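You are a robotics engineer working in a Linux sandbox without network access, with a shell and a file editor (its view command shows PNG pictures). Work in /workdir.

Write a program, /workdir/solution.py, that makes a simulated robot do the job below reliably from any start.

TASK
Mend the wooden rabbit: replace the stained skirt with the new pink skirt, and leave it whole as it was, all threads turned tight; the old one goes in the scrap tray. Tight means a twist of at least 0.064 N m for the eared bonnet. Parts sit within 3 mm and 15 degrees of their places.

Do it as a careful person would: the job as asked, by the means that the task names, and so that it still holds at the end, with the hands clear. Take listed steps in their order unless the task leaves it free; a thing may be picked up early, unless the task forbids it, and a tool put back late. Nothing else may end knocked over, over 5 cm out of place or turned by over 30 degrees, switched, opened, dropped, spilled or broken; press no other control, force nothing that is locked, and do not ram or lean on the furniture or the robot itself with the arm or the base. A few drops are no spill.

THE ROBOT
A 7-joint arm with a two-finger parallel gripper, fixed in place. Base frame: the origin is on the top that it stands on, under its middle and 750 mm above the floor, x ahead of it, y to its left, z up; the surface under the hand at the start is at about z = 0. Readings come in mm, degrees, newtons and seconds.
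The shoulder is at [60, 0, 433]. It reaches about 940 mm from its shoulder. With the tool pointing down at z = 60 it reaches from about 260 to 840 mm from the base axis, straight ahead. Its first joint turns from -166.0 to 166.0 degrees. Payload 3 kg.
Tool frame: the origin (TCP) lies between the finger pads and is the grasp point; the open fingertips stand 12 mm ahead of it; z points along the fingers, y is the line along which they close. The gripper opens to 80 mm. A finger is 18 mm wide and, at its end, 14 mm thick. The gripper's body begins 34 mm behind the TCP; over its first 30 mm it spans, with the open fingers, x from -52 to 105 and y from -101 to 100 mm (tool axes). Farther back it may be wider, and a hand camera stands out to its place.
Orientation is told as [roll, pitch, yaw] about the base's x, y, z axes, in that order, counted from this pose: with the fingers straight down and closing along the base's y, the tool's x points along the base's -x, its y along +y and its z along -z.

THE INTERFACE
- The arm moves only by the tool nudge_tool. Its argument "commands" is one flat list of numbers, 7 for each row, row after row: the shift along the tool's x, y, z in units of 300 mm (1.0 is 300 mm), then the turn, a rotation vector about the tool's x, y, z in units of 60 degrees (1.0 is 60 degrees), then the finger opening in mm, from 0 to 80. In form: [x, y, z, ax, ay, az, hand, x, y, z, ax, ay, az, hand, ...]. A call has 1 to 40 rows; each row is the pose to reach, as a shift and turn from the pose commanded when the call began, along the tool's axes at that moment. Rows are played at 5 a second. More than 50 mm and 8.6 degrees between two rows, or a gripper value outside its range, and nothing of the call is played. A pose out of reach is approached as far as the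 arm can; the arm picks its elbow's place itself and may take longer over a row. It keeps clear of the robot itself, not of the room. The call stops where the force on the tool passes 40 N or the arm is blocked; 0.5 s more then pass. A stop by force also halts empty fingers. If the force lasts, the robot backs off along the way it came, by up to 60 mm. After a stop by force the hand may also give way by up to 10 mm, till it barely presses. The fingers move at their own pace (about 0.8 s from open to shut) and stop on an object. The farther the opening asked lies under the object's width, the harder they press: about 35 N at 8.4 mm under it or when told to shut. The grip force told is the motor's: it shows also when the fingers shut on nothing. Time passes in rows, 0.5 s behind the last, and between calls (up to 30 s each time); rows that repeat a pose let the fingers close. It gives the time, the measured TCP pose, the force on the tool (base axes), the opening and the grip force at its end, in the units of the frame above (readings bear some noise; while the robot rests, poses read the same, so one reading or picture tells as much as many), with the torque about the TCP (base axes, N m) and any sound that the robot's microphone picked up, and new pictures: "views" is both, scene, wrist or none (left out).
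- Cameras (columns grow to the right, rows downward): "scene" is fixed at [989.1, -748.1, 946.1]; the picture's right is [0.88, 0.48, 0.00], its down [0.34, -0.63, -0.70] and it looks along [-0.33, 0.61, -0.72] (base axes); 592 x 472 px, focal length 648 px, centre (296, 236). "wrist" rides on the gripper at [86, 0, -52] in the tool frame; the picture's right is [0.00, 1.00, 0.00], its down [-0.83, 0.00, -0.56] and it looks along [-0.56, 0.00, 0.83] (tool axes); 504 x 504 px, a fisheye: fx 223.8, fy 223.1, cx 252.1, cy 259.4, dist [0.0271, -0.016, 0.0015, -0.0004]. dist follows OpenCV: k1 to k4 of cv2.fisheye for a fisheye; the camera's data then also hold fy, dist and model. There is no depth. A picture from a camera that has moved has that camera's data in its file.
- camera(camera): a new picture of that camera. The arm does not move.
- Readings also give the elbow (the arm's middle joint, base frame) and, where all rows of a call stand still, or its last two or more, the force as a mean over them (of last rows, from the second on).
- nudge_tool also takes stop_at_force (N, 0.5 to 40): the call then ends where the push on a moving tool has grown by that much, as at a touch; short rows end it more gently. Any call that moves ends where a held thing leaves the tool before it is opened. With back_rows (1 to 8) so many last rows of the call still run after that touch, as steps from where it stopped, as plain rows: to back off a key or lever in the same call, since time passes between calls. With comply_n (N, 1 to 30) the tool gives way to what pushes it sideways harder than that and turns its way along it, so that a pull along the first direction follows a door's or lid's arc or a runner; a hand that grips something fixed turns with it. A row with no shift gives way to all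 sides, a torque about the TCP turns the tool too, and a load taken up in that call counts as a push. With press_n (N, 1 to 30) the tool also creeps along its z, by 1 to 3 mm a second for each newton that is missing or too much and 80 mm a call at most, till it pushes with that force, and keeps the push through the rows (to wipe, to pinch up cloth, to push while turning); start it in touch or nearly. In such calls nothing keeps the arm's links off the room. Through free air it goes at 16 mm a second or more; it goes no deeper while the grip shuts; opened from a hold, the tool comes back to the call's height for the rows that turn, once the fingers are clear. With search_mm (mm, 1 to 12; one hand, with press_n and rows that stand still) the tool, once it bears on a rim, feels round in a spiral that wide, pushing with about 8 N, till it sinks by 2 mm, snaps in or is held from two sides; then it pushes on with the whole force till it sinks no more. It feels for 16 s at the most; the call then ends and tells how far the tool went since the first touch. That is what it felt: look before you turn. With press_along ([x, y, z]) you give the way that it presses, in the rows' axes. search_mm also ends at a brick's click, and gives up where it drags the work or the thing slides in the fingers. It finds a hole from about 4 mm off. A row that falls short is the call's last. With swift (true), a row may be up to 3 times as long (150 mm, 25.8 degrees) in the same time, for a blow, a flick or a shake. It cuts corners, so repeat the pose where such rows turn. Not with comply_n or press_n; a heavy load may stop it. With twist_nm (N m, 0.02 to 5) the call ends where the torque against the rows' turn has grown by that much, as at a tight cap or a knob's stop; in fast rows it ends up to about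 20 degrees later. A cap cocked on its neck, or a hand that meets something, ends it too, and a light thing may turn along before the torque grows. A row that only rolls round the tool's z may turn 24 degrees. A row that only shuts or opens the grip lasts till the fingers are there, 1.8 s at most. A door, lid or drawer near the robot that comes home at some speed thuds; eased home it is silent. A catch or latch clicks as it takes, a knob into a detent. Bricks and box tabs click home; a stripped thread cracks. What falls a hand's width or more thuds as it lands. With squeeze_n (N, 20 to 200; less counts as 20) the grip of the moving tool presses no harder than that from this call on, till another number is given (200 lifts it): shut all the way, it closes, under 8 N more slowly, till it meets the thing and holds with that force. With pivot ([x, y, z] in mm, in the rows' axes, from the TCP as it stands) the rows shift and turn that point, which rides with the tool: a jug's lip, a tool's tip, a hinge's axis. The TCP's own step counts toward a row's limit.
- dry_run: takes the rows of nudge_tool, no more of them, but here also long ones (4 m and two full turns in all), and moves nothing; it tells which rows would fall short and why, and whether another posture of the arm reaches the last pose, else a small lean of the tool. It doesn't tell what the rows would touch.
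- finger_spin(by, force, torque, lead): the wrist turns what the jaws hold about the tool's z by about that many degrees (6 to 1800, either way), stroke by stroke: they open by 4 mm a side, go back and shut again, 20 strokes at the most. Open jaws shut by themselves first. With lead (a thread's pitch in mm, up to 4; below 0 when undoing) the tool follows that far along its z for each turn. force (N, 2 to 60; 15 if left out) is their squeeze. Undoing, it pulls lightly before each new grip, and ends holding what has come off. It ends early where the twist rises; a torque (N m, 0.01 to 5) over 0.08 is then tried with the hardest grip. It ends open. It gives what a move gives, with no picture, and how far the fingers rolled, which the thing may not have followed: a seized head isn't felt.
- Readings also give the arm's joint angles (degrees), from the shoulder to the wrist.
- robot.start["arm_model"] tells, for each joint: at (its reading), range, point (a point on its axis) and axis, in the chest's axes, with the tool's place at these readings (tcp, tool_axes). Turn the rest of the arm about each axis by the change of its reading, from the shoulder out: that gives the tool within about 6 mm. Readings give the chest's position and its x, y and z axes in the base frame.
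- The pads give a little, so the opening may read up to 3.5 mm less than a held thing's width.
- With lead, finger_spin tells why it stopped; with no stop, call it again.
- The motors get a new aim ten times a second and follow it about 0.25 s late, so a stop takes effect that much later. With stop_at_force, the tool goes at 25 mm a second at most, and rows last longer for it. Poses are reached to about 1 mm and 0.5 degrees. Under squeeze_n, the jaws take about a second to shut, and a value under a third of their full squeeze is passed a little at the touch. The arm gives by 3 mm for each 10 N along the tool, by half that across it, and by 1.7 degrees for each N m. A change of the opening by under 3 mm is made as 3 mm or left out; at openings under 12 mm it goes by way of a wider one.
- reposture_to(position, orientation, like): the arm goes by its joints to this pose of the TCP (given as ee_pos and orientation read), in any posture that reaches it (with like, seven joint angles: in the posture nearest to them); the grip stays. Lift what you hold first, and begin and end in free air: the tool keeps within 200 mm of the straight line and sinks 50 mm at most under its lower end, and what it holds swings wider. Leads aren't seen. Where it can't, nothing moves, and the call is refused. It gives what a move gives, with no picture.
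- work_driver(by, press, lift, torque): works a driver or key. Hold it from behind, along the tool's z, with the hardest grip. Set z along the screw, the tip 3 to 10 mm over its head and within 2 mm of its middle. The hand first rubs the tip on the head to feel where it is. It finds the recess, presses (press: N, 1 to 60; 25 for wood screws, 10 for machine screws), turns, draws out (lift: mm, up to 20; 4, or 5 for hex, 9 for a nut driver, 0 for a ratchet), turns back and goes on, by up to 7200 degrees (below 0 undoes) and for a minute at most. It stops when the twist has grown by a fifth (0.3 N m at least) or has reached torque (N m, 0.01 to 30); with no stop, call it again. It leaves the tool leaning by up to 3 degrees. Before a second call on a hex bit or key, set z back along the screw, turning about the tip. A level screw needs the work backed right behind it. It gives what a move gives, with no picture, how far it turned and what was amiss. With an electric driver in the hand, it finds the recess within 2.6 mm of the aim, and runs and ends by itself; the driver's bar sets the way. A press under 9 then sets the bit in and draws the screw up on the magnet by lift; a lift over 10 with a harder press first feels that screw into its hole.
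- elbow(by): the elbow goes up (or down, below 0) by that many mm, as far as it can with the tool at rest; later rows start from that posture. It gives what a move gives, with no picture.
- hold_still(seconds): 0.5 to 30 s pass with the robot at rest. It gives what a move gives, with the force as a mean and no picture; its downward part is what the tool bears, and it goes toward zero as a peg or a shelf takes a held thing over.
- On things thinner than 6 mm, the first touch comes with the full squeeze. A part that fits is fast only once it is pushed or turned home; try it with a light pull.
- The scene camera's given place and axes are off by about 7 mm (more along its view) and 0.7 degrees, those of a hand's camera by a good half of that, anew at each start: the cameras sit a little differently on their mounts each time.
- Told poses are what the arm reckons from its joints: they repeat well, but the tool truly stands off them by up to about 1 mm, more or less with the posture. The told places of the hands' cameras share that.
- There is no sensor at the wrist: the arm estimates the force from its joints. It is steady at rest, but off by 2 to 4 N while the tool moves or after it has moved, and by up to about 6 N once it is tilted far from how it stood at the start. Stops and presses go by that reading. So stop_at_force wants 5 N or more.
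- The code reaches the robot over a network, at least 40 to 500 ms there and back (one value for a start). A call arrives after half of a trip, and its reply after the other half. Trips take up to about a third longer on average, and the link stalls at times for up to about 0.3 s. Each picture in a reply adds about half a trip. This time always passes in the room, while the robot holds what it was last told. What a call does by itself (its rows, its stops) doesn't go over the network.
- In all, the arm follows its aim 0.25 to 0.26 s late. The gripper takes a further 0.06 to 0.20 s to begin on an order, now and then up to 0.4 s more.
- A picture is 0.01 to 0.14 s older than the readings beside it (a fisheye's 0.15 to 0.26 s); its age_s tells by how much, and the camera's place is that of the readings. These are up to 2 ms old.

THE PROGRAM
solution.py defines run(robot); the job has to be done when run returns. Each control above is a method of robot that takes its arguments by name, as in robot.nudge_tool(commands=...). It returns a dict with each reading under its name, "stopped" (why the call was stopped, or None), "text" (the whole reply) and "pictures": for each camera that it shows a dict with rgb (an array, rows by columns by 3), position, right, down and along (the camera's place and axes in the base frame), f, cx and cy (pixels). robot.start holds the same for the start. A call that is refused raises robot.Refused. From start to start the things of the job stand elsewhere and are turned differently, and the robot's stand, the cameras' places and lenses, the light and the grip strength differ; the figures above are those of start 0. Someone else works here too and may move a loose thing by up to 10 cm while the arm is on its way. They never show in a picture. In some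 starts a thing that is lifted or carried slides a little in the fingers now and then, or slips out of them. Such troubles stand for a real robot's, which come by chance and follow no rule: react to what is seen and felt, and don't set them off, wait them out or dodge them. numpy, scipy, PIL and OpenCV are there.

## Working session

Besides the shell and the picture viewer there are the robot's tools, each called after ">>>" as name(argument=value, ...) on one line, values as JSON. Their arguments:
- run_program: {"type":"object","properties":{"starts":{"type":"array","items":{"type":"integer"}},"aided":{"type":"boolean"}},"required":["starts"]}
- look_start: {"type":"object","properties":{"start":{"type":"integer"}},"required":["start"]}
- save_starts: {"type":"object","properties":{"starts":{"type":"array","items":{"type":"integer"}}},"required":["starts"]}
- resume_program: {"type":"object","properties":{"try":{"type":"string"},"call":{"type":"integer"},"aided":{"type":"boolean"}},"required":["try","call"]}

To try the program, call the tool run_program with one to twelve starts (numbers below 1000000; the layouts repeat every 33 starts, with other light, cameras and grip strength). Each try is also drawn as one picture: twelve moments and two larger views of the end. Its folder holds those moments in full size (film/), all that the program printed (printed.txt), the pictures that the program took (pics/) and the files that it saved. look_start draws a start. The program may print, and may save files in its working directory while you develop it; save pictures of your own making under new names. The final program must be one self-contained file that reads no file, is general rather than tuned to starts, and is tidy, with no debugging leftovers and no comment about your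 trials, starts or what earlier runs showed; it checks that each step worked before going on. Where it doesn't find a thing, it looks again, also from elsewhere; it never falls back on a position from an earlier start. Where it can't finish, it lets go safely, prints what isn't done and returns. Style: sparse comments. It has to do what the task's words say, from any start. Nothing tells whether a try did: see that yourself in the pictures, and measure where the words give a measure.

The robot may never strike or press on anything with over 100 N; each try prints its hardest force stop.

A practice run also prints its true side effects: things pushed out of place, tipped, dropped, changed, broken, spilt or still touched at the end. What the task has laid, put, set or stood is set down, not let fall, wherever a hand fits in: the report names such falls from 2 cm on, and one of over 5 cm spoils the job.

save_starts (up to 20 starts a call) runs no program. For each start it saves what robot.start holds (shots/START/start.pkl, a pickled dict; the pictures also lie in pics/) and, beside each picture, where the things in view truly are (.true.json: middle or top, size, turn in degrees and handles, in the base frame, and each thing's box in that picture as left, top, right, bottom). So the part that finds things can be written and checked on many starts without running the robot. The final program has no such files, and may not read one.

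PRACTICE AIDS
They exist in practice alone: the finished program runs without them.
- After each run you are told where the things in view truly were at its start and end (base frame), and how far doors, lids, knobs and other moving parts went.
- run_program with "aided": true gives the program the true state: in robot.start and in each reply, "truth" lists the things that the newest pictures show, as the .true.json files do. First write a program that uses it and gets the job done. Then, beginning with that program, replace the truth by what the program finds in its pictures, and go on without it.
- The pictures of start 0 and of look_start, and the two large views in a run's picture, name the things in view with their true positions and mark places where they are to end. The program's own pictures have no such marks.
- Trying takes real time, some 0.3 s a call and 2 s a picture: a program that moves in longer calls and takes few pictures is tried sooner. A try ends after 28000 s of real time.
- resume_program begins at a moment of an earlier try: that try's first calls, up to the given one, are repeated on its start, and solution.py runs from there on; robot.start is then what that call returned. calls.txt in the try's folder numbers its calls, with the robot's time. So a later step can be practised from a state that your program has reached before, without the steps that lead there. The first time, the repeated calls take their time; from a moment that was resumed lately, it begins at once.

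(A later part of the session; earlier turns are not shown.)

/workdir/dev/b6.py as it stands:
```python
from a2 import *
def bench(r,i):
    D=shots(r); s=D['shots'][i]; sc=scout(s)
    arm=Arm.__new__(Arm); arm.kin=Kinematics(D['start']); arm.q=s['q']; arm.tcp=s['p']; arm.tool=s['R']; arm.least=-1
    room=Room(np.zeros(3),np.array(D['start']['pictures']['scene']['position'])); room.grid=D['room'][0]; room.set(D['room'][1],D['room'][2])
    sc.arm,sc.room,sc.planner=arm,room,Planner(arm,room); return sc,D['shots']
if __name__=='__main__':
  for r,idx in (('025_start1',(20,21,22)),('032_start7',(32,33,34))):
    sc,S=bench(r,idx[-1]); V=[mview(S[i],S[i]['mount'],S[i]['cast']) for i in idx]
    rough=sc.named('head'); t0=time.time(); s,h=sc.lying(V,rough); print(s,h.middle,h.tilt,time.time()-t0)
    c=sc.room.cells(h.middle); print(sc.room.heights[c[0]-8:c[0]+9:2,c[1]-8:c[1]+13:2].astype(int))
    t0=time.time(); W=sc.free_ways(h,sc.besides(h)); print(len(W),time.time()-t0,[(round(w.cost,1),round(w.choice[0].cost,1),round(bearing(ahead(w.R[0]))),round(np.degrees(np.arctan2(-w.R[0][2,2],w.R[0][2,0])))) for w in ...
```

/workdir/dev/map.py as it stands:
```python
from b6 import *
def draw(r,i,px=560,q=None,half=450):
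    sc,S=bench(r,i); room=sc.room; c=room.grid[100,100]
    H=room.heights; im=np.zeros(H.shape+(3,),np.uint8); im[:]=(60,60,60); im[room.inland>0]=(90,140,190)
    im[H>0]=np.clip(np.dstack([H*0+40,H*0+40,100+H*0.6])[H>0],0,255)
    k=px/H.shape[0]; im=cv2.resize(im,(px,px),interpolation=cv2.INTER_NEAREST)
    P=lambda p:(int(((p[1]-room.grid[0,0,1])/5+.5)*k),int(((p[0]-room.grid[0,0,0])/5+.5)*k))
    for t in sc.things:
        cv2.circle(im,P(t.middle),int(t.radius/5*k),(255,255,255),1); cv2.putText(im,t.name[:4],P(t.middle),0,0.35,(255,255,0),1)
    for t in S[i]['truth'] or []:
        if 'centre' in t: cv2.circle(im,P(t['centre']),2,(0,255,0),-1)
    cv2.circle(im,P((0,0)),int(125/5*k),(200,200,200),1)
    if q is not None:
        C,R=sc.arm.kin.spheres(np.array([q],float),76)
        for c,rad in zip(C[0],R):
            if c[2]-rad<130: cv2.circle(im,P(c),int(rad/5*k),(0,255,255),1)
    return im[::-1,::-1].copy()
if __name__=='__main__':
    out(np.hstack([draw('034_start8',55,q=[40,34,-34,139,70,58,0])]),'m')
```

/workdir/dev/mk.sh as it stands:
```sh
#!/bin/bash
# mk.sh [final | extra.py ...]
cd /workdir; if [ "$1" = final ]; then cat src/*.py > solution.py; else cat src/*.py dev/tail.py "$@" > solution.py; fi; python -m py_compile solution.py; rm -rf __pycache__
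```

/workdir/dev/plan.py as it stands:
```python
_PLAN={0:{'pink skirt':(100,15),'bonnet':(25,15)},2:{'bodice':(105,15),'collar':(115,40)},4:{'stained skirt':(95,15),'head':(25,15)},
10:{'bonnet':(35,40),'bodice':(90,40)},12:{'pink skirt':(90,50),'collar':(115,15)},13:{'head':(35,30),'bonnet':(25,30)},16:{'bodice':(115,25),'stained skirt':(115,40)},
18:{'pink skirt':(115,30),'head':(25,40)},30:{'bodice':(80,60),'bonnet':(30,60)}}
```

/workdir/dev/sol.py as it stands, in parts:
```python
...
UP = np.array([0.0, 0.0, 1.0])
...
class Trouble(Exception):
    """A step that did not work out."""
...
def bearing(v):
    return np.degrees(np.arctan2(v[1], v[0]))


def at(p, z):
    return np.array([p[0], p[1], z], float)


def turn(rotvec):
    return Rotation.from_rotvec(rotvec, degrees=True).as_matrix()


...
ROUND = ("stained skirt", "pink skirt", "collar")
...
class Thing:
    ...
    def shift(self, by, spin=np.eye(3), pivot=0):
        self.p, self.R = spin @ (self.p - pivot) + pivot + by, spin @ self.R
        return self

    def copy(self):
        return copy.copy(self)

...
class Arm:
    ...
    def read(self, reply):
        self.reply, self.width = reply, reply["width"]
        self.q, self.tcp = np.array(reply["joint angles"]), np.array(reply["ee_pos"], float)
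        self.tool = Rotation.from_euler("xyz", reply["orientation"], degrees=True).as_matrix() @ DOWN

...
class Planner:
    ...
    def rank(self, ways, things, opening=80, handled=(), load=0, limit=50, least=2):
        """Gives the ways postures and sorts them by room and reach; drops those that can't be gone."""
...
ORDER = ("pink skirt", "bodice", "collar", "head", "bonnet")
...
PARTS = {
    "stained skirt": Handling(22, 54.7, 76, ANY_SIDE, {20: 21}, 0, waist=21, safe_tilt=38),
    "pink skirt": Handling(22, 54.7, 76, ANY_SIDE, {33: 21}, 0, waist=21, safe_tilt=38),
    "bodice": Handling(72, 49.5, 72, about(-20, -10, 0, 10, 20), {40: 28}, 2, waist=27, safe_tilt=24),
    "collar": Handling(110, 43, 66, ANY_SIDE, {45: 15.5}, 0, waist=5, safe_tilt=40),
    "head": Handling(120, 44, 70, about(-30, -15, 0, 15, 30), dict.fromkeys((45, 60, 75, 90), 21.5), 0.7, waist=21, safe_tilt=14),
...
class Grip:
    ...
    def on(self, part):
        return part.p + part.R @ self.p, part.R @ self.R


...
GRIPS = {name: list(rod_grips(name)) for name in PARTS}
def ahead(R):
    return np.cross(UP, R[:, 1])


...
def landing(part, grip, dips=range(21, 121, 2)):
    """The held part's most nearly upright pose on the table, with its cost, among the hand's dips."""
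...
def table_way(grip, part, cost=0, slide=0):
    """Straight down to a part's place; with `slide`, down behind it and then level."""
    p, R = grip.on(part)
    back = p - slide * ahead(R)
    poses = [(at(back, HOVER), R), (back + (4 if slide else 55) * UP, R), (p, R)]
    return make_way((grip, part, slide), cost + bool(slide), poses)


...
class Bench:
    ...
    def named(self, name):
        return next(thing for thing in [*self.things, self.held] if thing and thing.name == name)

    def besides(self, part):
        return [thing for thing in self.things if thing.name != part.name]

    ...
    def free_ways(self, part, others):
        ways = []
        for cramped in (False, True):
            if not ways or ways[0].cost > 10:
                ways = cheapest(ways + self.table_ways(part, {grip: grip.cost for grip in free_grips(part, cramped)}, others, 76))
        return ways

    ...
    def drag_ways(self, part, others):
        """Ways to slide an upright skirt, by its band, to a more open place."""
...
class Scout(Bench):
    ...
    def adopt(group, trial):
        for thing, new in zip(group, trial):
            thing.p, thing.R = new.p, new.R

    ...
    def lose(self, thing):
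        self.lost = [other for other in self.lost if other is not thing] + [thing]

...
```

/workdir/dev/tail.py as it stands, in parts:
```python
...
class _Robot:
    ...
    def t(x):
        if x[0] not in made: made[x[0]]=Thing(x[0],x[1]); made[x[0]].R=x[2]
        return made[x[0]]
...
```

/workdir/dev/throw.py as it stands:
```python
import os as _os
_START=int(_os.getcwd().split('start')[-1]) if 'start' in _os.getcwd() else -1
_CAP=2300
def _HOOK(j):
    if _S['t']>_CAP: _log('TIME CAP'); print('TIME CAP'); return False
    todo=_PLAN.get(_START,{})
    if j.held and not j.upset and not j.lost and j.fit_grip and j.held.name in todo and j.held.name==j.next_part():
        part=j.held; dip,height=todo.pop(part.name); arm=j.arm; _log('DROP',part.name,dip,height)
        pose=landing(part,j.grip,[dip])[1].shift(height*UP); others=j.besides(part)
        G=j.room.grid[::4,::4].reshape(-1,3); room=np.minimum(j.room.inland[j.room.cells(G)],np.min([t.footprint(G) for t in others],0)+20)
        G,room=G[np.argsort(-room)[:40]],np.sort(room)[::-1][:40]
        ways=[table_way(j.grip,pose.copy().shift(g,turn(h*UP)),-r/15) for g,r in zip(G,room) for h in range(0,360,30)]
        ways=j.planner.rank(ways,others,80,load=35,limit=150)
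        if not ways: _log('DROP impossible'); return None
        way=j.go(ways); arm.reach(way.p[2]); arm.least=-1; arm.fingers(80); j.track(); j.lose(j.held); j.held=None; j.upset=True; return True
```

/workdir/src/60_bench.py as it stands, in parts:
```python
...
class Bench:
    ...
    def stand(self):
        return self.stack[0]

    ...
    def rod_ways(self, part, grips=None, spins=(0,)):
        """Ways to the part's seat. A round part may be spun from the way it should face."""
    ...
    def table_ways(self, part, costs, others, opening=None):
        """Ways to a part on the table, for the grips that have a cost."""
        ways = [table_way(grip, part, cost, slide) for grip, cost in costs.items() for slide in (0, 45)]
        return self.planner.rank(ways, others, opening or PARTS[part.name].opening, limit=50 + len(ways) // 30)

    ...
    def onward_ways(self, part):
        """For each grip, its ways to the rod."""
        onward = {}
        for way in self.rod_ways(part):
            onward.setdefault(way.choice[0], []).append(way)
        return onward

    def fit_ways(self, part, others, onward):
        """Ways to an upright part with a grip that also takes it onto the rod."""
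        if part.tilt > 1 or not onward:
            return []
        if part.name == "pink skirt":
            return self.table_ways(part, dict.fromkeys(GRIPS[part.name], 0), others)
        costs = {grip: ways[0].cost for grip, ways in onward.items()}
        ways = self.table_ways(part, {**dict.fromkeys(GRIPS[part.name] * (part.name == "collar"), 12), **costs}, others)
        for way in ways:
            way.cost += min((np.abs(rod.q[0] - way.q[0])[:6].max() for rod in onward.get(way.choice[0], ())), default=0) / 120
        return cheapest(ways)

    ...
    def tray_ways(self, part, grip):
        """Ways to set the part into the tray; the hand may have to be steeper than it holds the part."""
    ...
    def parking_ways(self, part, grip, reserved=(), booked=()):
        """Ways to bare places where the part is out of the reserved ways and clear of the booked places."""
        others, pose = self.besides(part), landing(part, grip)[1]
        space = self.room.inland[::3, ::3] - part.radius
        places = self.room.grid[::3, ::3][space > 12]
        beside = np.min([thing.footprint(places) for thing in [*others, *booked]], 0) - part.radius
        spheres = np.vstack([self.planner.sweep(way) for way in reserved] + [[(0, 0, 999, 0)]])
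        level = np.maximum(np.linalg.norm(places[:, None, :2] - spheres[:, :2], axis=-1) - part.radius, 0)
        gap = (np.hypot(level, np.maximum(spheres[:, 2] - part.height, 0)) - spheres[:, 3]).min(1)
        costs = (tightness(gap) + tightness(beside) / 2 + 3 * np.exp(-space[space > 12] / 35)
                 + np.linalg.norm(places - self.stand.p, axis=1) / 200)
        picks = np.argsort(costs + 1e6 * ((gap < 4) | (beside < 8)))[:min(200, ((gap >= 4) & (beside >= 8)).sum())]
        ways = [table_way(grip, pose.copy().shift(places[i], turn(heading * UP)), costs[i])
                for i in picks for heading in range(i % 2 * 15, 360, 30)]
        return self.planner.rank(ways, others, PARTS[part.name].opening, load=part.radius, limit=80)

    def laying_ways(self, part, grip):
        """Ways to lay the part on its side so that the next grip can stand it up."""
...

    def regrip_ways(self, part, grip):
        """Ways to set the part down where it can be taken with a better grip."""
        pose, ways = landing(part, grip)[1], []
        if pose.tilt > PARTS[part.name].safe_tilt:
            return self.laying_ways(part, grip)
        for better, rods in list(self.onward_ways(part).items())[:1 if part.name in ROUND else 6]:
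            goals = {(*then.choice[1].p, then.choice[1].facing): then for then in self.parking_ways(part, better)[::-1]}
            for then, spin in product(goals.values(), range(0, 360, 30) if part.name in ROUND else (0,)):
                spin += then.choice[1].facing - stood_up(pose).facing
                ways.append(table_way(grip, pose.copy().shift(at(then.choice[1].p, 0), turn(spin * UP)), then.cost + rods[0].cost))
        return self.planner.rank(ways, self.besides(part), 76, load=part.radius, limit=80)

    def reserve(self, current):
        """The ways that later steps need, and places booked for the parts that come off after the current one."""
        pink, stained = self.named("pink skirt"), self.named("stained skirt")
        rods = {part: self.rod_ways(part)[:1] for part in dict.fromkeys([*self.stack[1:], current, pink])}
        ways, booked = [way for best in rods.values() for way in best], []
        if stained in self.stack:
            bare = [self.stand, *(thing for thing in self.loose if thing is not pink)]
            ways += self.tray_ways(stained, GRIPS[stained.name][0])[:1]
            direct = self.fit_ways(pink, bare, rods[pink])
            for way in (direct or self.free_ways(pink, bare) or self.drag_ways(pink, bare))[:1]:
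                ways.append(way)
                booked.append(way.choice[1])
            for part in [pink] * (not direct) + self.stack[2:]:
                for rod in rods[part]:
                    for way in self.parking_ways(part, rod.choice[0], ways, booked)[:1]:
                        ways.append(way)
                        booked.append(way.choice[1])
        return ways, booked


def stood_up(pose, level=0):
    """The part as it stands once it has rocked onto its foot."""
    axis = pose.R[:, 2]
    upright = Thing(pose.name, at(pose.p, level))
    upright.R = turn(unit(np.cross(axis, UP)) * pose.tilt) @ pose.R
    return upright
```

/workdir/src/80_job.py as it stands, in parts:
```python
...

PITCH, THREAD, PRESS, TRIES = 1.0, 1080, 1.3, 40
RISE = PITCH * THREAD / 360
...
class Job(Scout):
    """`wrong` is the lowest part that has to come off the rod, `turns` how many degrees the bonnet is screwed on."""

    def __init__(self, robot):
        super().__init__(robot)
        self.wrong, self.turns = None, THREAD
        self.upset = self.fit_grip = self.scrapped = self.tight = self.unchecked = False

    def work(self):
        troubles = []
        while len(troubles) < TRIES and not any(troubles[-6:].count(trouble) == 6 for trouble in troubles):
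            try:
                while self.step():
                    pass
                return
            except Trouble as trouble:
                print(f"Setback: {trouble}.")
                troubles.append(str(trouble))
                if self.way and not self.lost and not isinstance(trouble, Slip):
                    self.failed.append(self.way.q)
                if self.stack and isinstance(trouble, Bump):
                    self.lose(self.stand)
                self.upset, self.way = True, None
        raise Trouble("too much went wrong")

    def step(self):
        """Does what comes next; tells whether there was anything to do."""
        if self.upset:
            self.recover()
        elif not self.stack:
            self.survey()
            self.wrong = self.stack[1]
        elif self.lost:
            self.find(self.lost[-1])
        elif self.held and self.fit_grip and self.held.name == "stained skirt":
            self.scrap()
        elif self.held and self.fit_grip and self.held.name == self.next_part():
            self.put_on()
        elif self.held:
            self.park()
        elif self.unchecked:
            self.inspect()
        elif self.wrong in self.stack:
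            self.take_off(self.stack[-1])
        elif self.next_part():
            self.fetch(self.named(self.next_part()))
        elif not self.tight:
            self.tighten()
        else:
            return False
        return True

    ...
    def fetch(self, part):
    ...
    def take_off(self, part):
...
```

```bash
cd /workdir/dev; cat > d4.py <<'E'
from map import *
def hd(w): return round(float(w.cost),1),round(bearing(ahead(w.R[0]))),round(np.degrees(np.arctan2(-w.R[0][2,2],w.R[0][2,0])))
sc,S=bench('035_start15',10); pink=sc.named('pink skirt'); sc.held=None
full=list(sc.stack); print([t.name for t in full])
for n in (6,5,4,3,2,1):
    sc.stack=full[:n]; o=sc.besides(pink)
    W=sc.drag_ways(pink,o); print(n,' drags',len(W),[(hd(w),w.choice[1].p.round()) for w in W[:1]])
    g=Thing('pink skirt',np.array([197,255,0.])); F=sc.free_ways(g,o); print('   free',[hd(w) for w in F[:2]])
E
python d4.py
```

```text
['stand', 'stained skirt', 'bodice', 'collar', 'head']
6  drags 5 [((6.7, -103, 65), array([197., 255.,   0.]))]
   free [(4.3, 0, 90), (4.3, 0, 90)]
5  drags 5 [((6.7, -103, 65), array([197., 255.,   0.]))]
   free [(4.3, 0, 90), (4.3, 0, 90)]
4  drags 12 [((6.7, -103, 65), array([197., 255.,   0.]))]
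   free [(4.3, 0, 90), (4.3, 0, 90)]
3  drags 12 [((6.7, -103, 65), array([197., 255.,   0.]))]
   free [(4.3, 0, 90), (4.3, 0, 90)]
2  drags 17 [((6.2, -109, 65), array([197., 255.,   0.]))]
   free [(3.8, -6, 90), (3.8, -6, 90)]
1  drags 17 [((6.2, -109, 65), array([197., 255.,   0.]))]
   free [(3.1, -12, 100), (3.1, -12, 100)]
```

```bash
cd /workdir; python - <<'E'
def sub(f,a,b,n=1):
    s=open('src/'+f).read(); assert s.count(a)==n,(f,a,s.count(a)); open('src/'+f,'w').write(s.replace(a,b))
s=open('src/60_bench.py').read(); i=s.index('    def regrip_ways'); j=s.index('def stood_up')
s=s[:i]+'''    def regrip_ways(self, part, grip):
        """Ways to set the part down where it can be taken with a better grip."""
        pose, ways = landing(part, grip)[1], []
        if pose.tilt > PARTS[part.name].safe_tilt:
            return self.laying_ways(part, grip)
        kept = self.reserve(part)
        for better, rods in list(self.onward_ways(part).items())[:1 if part.name in ROUND else 6]:
            places = self.parking_ways(part, better, *kept) or self.parking_ways(part, better)
            goals = {(*then.choice[1].p, then.choice[1].facing): then for then in places[::-1]}
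            for then, spin in product(goals.values(), range(0, 360, 30) if part.name in ROUND else (0,)):
                spin += then.choice[1].facing - stood_up(pose).facing
                ways.append(table_way(grip, pose.copy().shift(at(then.choice[1].p, 0), turn(spin * UP)), then.cost + rods[0].cost))
        return self.planner.rank(ways, self.besides(part), 76, load=part.radius, limit=80)

    def pink_ways(self):
        """Ways to take the pink skirt from where it stands, once the rod is bare."""
        pink = self.named("pink skirt")
        others = [self.stand, *(thing for thing in self.loose if thing is not pink)]
        return self.table_ways(pink, dict.fromkeys(GRIPS[pink.name], 0), others) if pink in self.loose else []

    def reserve(self, current):
        """The ways that later steps need, and places booked for the parts that come off after the current one."""
        pink, stained = self.named("pink skirt"), self.named("stained skirt")
        rods = {part: self.rod_ways(part)[:1] for part in dict.fromkeys([*self.stack[1:], current, pink])}
        ways, booked = [way for best in rods.values() for way in best], []
        if stained in self.stack:
            ways += self.tray_ways(stained, GRIPS[stained.name][0])[:1] + self.pink_ways()[:1]
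            for part in self.stack[2:] * (current is not pink):
                for rod in rods[part]:
                    for way in self.parking_ways(part, rod.choice[0], ways, booked)[:1]:
                        ways.append(way)
                        booked.append(way.choice[1])
        return ways, booked


'''+s[j:]
open('src/60_bench.py','w').write(s)
sub('60_bench.py','''        if part.name == "pink skirt":
            return self.table_ways(part, dict.fromkeys(GRIPS[part.name], 0), others)
        costs = {grip: ways[0].cost for grip, ways in onward.items()}
        ways = self.table_ways(part, {**dict.fromkeys(GRIPS[part.name] * (part.name == "collar"), 12), **costs}, others)
''','''        if part.name == "pink skirt":
            return self.table_ways(part, dict.fromkeys(GRIPS[part.name], 0), others)
        costs = {grip: ways[0].cost for grip, ways in onward.items()}
        ways = self.table_ways(part, {**dict.fromkeys(GRIPS[part.name] * (part.name == "collar"), 12), **costs}, others)
''')
sub('80_job.py','PITCH, THREAD, PRESS, TRIES = 1.0, 1080, 1.3, 40','PITCH, THREAD, PRESS, STEPS = 1.0, 1080, 1.3, 200')
s=open('src/80_job.py').read(); i=s.index('    def work(self)'); j=s.index('    def step(self)')
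s=s[:i]+'''    def work(self):
        troubles = []
        for _ in range(STEPS):
            try:
                if not self.step():
                    return
            except Trouble as trouble:
                print(f"Setback: {trouble}.")
                troubles.append(str(trouble))
                if self.way and not self.lost and not isinstance(trouble, Slip):
                    self.failed.append(self.way.q)
                if self.stack and isinstance(trouble, Bump):
                    self.lose(self.stand)
                self.upset, self.way = True, None
                if troubles[-6:].count(troubles[-1]) == 6:
                    break
        raise Trouble("too much went wrong")

'''+s[j:]
open('src/80_job.py','w').write(s)
sub('80_job.py','''        elif self.wrong in self.stack:
            self.take_off(self.stack[-1])
''','''        elif self.shifts_left and self.named("stained skirt") in self.stack and not self.pink_ways():
            self.shifts_left -= 1
            self.fetch(self.named("pink skirt"))
        elif self.wrong in self.stack:
            self.take_off(self.stack[-1])
''')
sub('80_job.py','''        self.wrong, self.turns = None, THREAD
''','''        self.wrong, self.turns, self.shifts_left = None, THREAD, 4
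''')
sub('80_job.py','''    """`wrong` is the lowest part that has to come off the rod, `turns` how many degrees the bonnet is screwed on."""''','''    """`wrong` is the lowest part that has to come off the rod, `turns` how many degrees the bonnet is screwed on.

    A pink skirt that is hemmed in is shifted first, while the table still has room."""''')
E
sed -i 's/^TRIES=8$/STEPS=90/' dev/tail.py
cd dev; cat > d4.py <<'E'
from map import *
def hd(w): return round(float(w.cost),1),round(bearing(ahead(w.R[0]))),round(np.degrees(np.arctan2(-w.R[0][2,2],w.R[0][2,0])))
sc,S=bench('035_start15',10); pink=sc.named('pink skirt'); sc.held=None
sc.stack.append(Thing('bonnet',at(sc.stand.p,161),sc.stand.facing))
o=sc.besides(pink); W=sc.drag_ways(pink,o); print(len(W),hd(W[0])); sc.adopt([pink],[W[0].choice[1]])
F=sc.free_ways(pink,o); print(hd(F[0])); sc.loose.remove(pink); sc.held=pink
t=time.time(); Rg=sc.regrip_ways(pink,F[0].choice[0]); print(time.time()-t,[(hd(w),w.choice[1].p.round(),round(w.choice[1].tilt)) for w in Rg[:2]])
sc.adopt([pink],[stood_up(Rg[0].choice[1])]); sc.loose.append(pink); sc.held=None; print([hd(w) for w in sc.pink_ways()[:1]])
while len(sc.stack)>2:
    part=sc.stack[-1]; rod=sc.rod_ways(part)[0]; sc.stack.pop(); sc.held=part
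    P=sc.parking_ways(part,rod.choice[0],*sc.reserve(part)); print(part.name,hd(rod),[(hd(w),w.choice[1].p.round()) for w in P[:1]])
    P=P or sc.parking_ways(part,rod.choice[0]); sc.adopt([part],[P[0].choice[1]]); sc.loose.append(part); sc.held=None
E
python d4.py
```

```text
5 (6.7, -103, 65)
(4.3, -1, 90)
1.6926872730255127 [((14.7, -171, 89), array([487., 337.,   0.]), 1), ((14.7, 129, 89), array([487., 337.,   0.]), 1)]
[(3.5, 105, 33)]
bonnet (6.4, 52, 90) []
head (6.9, -23, 90) [((11.9, 15, 89), array([217.,  97.,   0.]))]
collar (2.0, -116, 45) [((5.8, 120, 45), array([397., 247.,   0.]))]
bodice (5.5, 142, 40) [((5.4, 135, 39), array([337., 472.,   0.]))]
```

```bash
cd /workdir; python - <<'E'
def sub(f,a,b,n=1):
    s=open('src/'+f).read(); assert s.count(a)==n,(f,a,s.count(a)); open('src/'+f,'w').write(s.replace(a,b))
sub('60_bench.py','''        """Ways to bare places where the part is out of the reserved ways and clear of the booked places."""''','''        """Ways to bare places where the part is out of the reserved ways and off the booked places, as far as can be."""''')
sub('60_bench.py','''        return self.planner.rank(ways, others, PARTS[part.name].opening, load=part.radius, limit=80)

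    def laying''','''        ways = self.planner.rank(ways, others, PARTS[part.name].opening, load=part.radius, limit=80)
        return ways if ways or not reserved else self.parking_ways(part, grip, reserved[:-1], booked[:-1])

    def laying''')
sub('60_bench.py','''            places = self.parking_ways(part, better, *kept) or self.parking_ways(part, better)
            goals = {(*then.choice[1].p, then.choice[1].facing): then for then in places[::-1]}''','''            goals = {(*then.choice[1].p, then.choice[1].facing): then for then in self.parking_ways(part, better, *kept)[::-1]}''')
E
cd dev; cat >> d4.py <<'E'
st=sc.stack[1]; rod=sc.rod_ways(st); print('stained',hd(rod[0])); sc.stack.pop(); sc.held=st; print('tray',[hd(w) for w in sc.tray_ways(st,rod[0].choice[0])[:1]])
sc.held=None
for n in ORDER:
    p=sc.named(n); W=sc.fit_ways(p,sc.besides(p),sc.onward_ways(p)); print(n,[hd(w) for w in W[:1]]); sc.loose.remove(p); sc.stack.append(Thing(n,at(sc.stand.p,PARTS[n].seat),sc.stand.facing))
E
python d4.py
```

```text
5 (6.7, -103, 65)
(4.3, -1, 90)
1.5992717742919922 [((14.7, -171, 89), array([487., 337.,   0.]), 1), ((14.7, 129, 89), array([487., 337.,   0.]), 1)]
[(3.5, 105, 33)]
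bonnet (6.4, 52, 90) [((9.2, 15, 89), array([218.,  82.,   0.]))]
head (6.9, -23, 90) [((6.6, -15, 89), array([337., 472.,   0.]))]
collar (2.0, -116, 45) [((5.0, 135, 45), array([382., 232.,   0.]))]
bodice (5.5, 142, 40) [((8.7, 135, 39), array([277., 397.,   0.]))]
stained (3.9, -92, 20)
tray [(3.5, 102, 55)]
pink skirt [(3.5, 105, 33)]
bodice []
collar [(4.1, 147, 45)]
head [(11.2, -15, 89)]
bonnet [(13.9, 15, 89)]
```

```bash
cd /workdir; cp dev/plan.py dev/plan035.py; echo "_PLAN={16:{'bodice':(115,25),'stained skirt':(115,40)}}" > dev/plan.py; dev/mk.sh dev/throw.py dev/plan.py; python -m pyflakes dev/sol.py 2>&1 | head
```

```text
python3.13: No module named pyflakes
```

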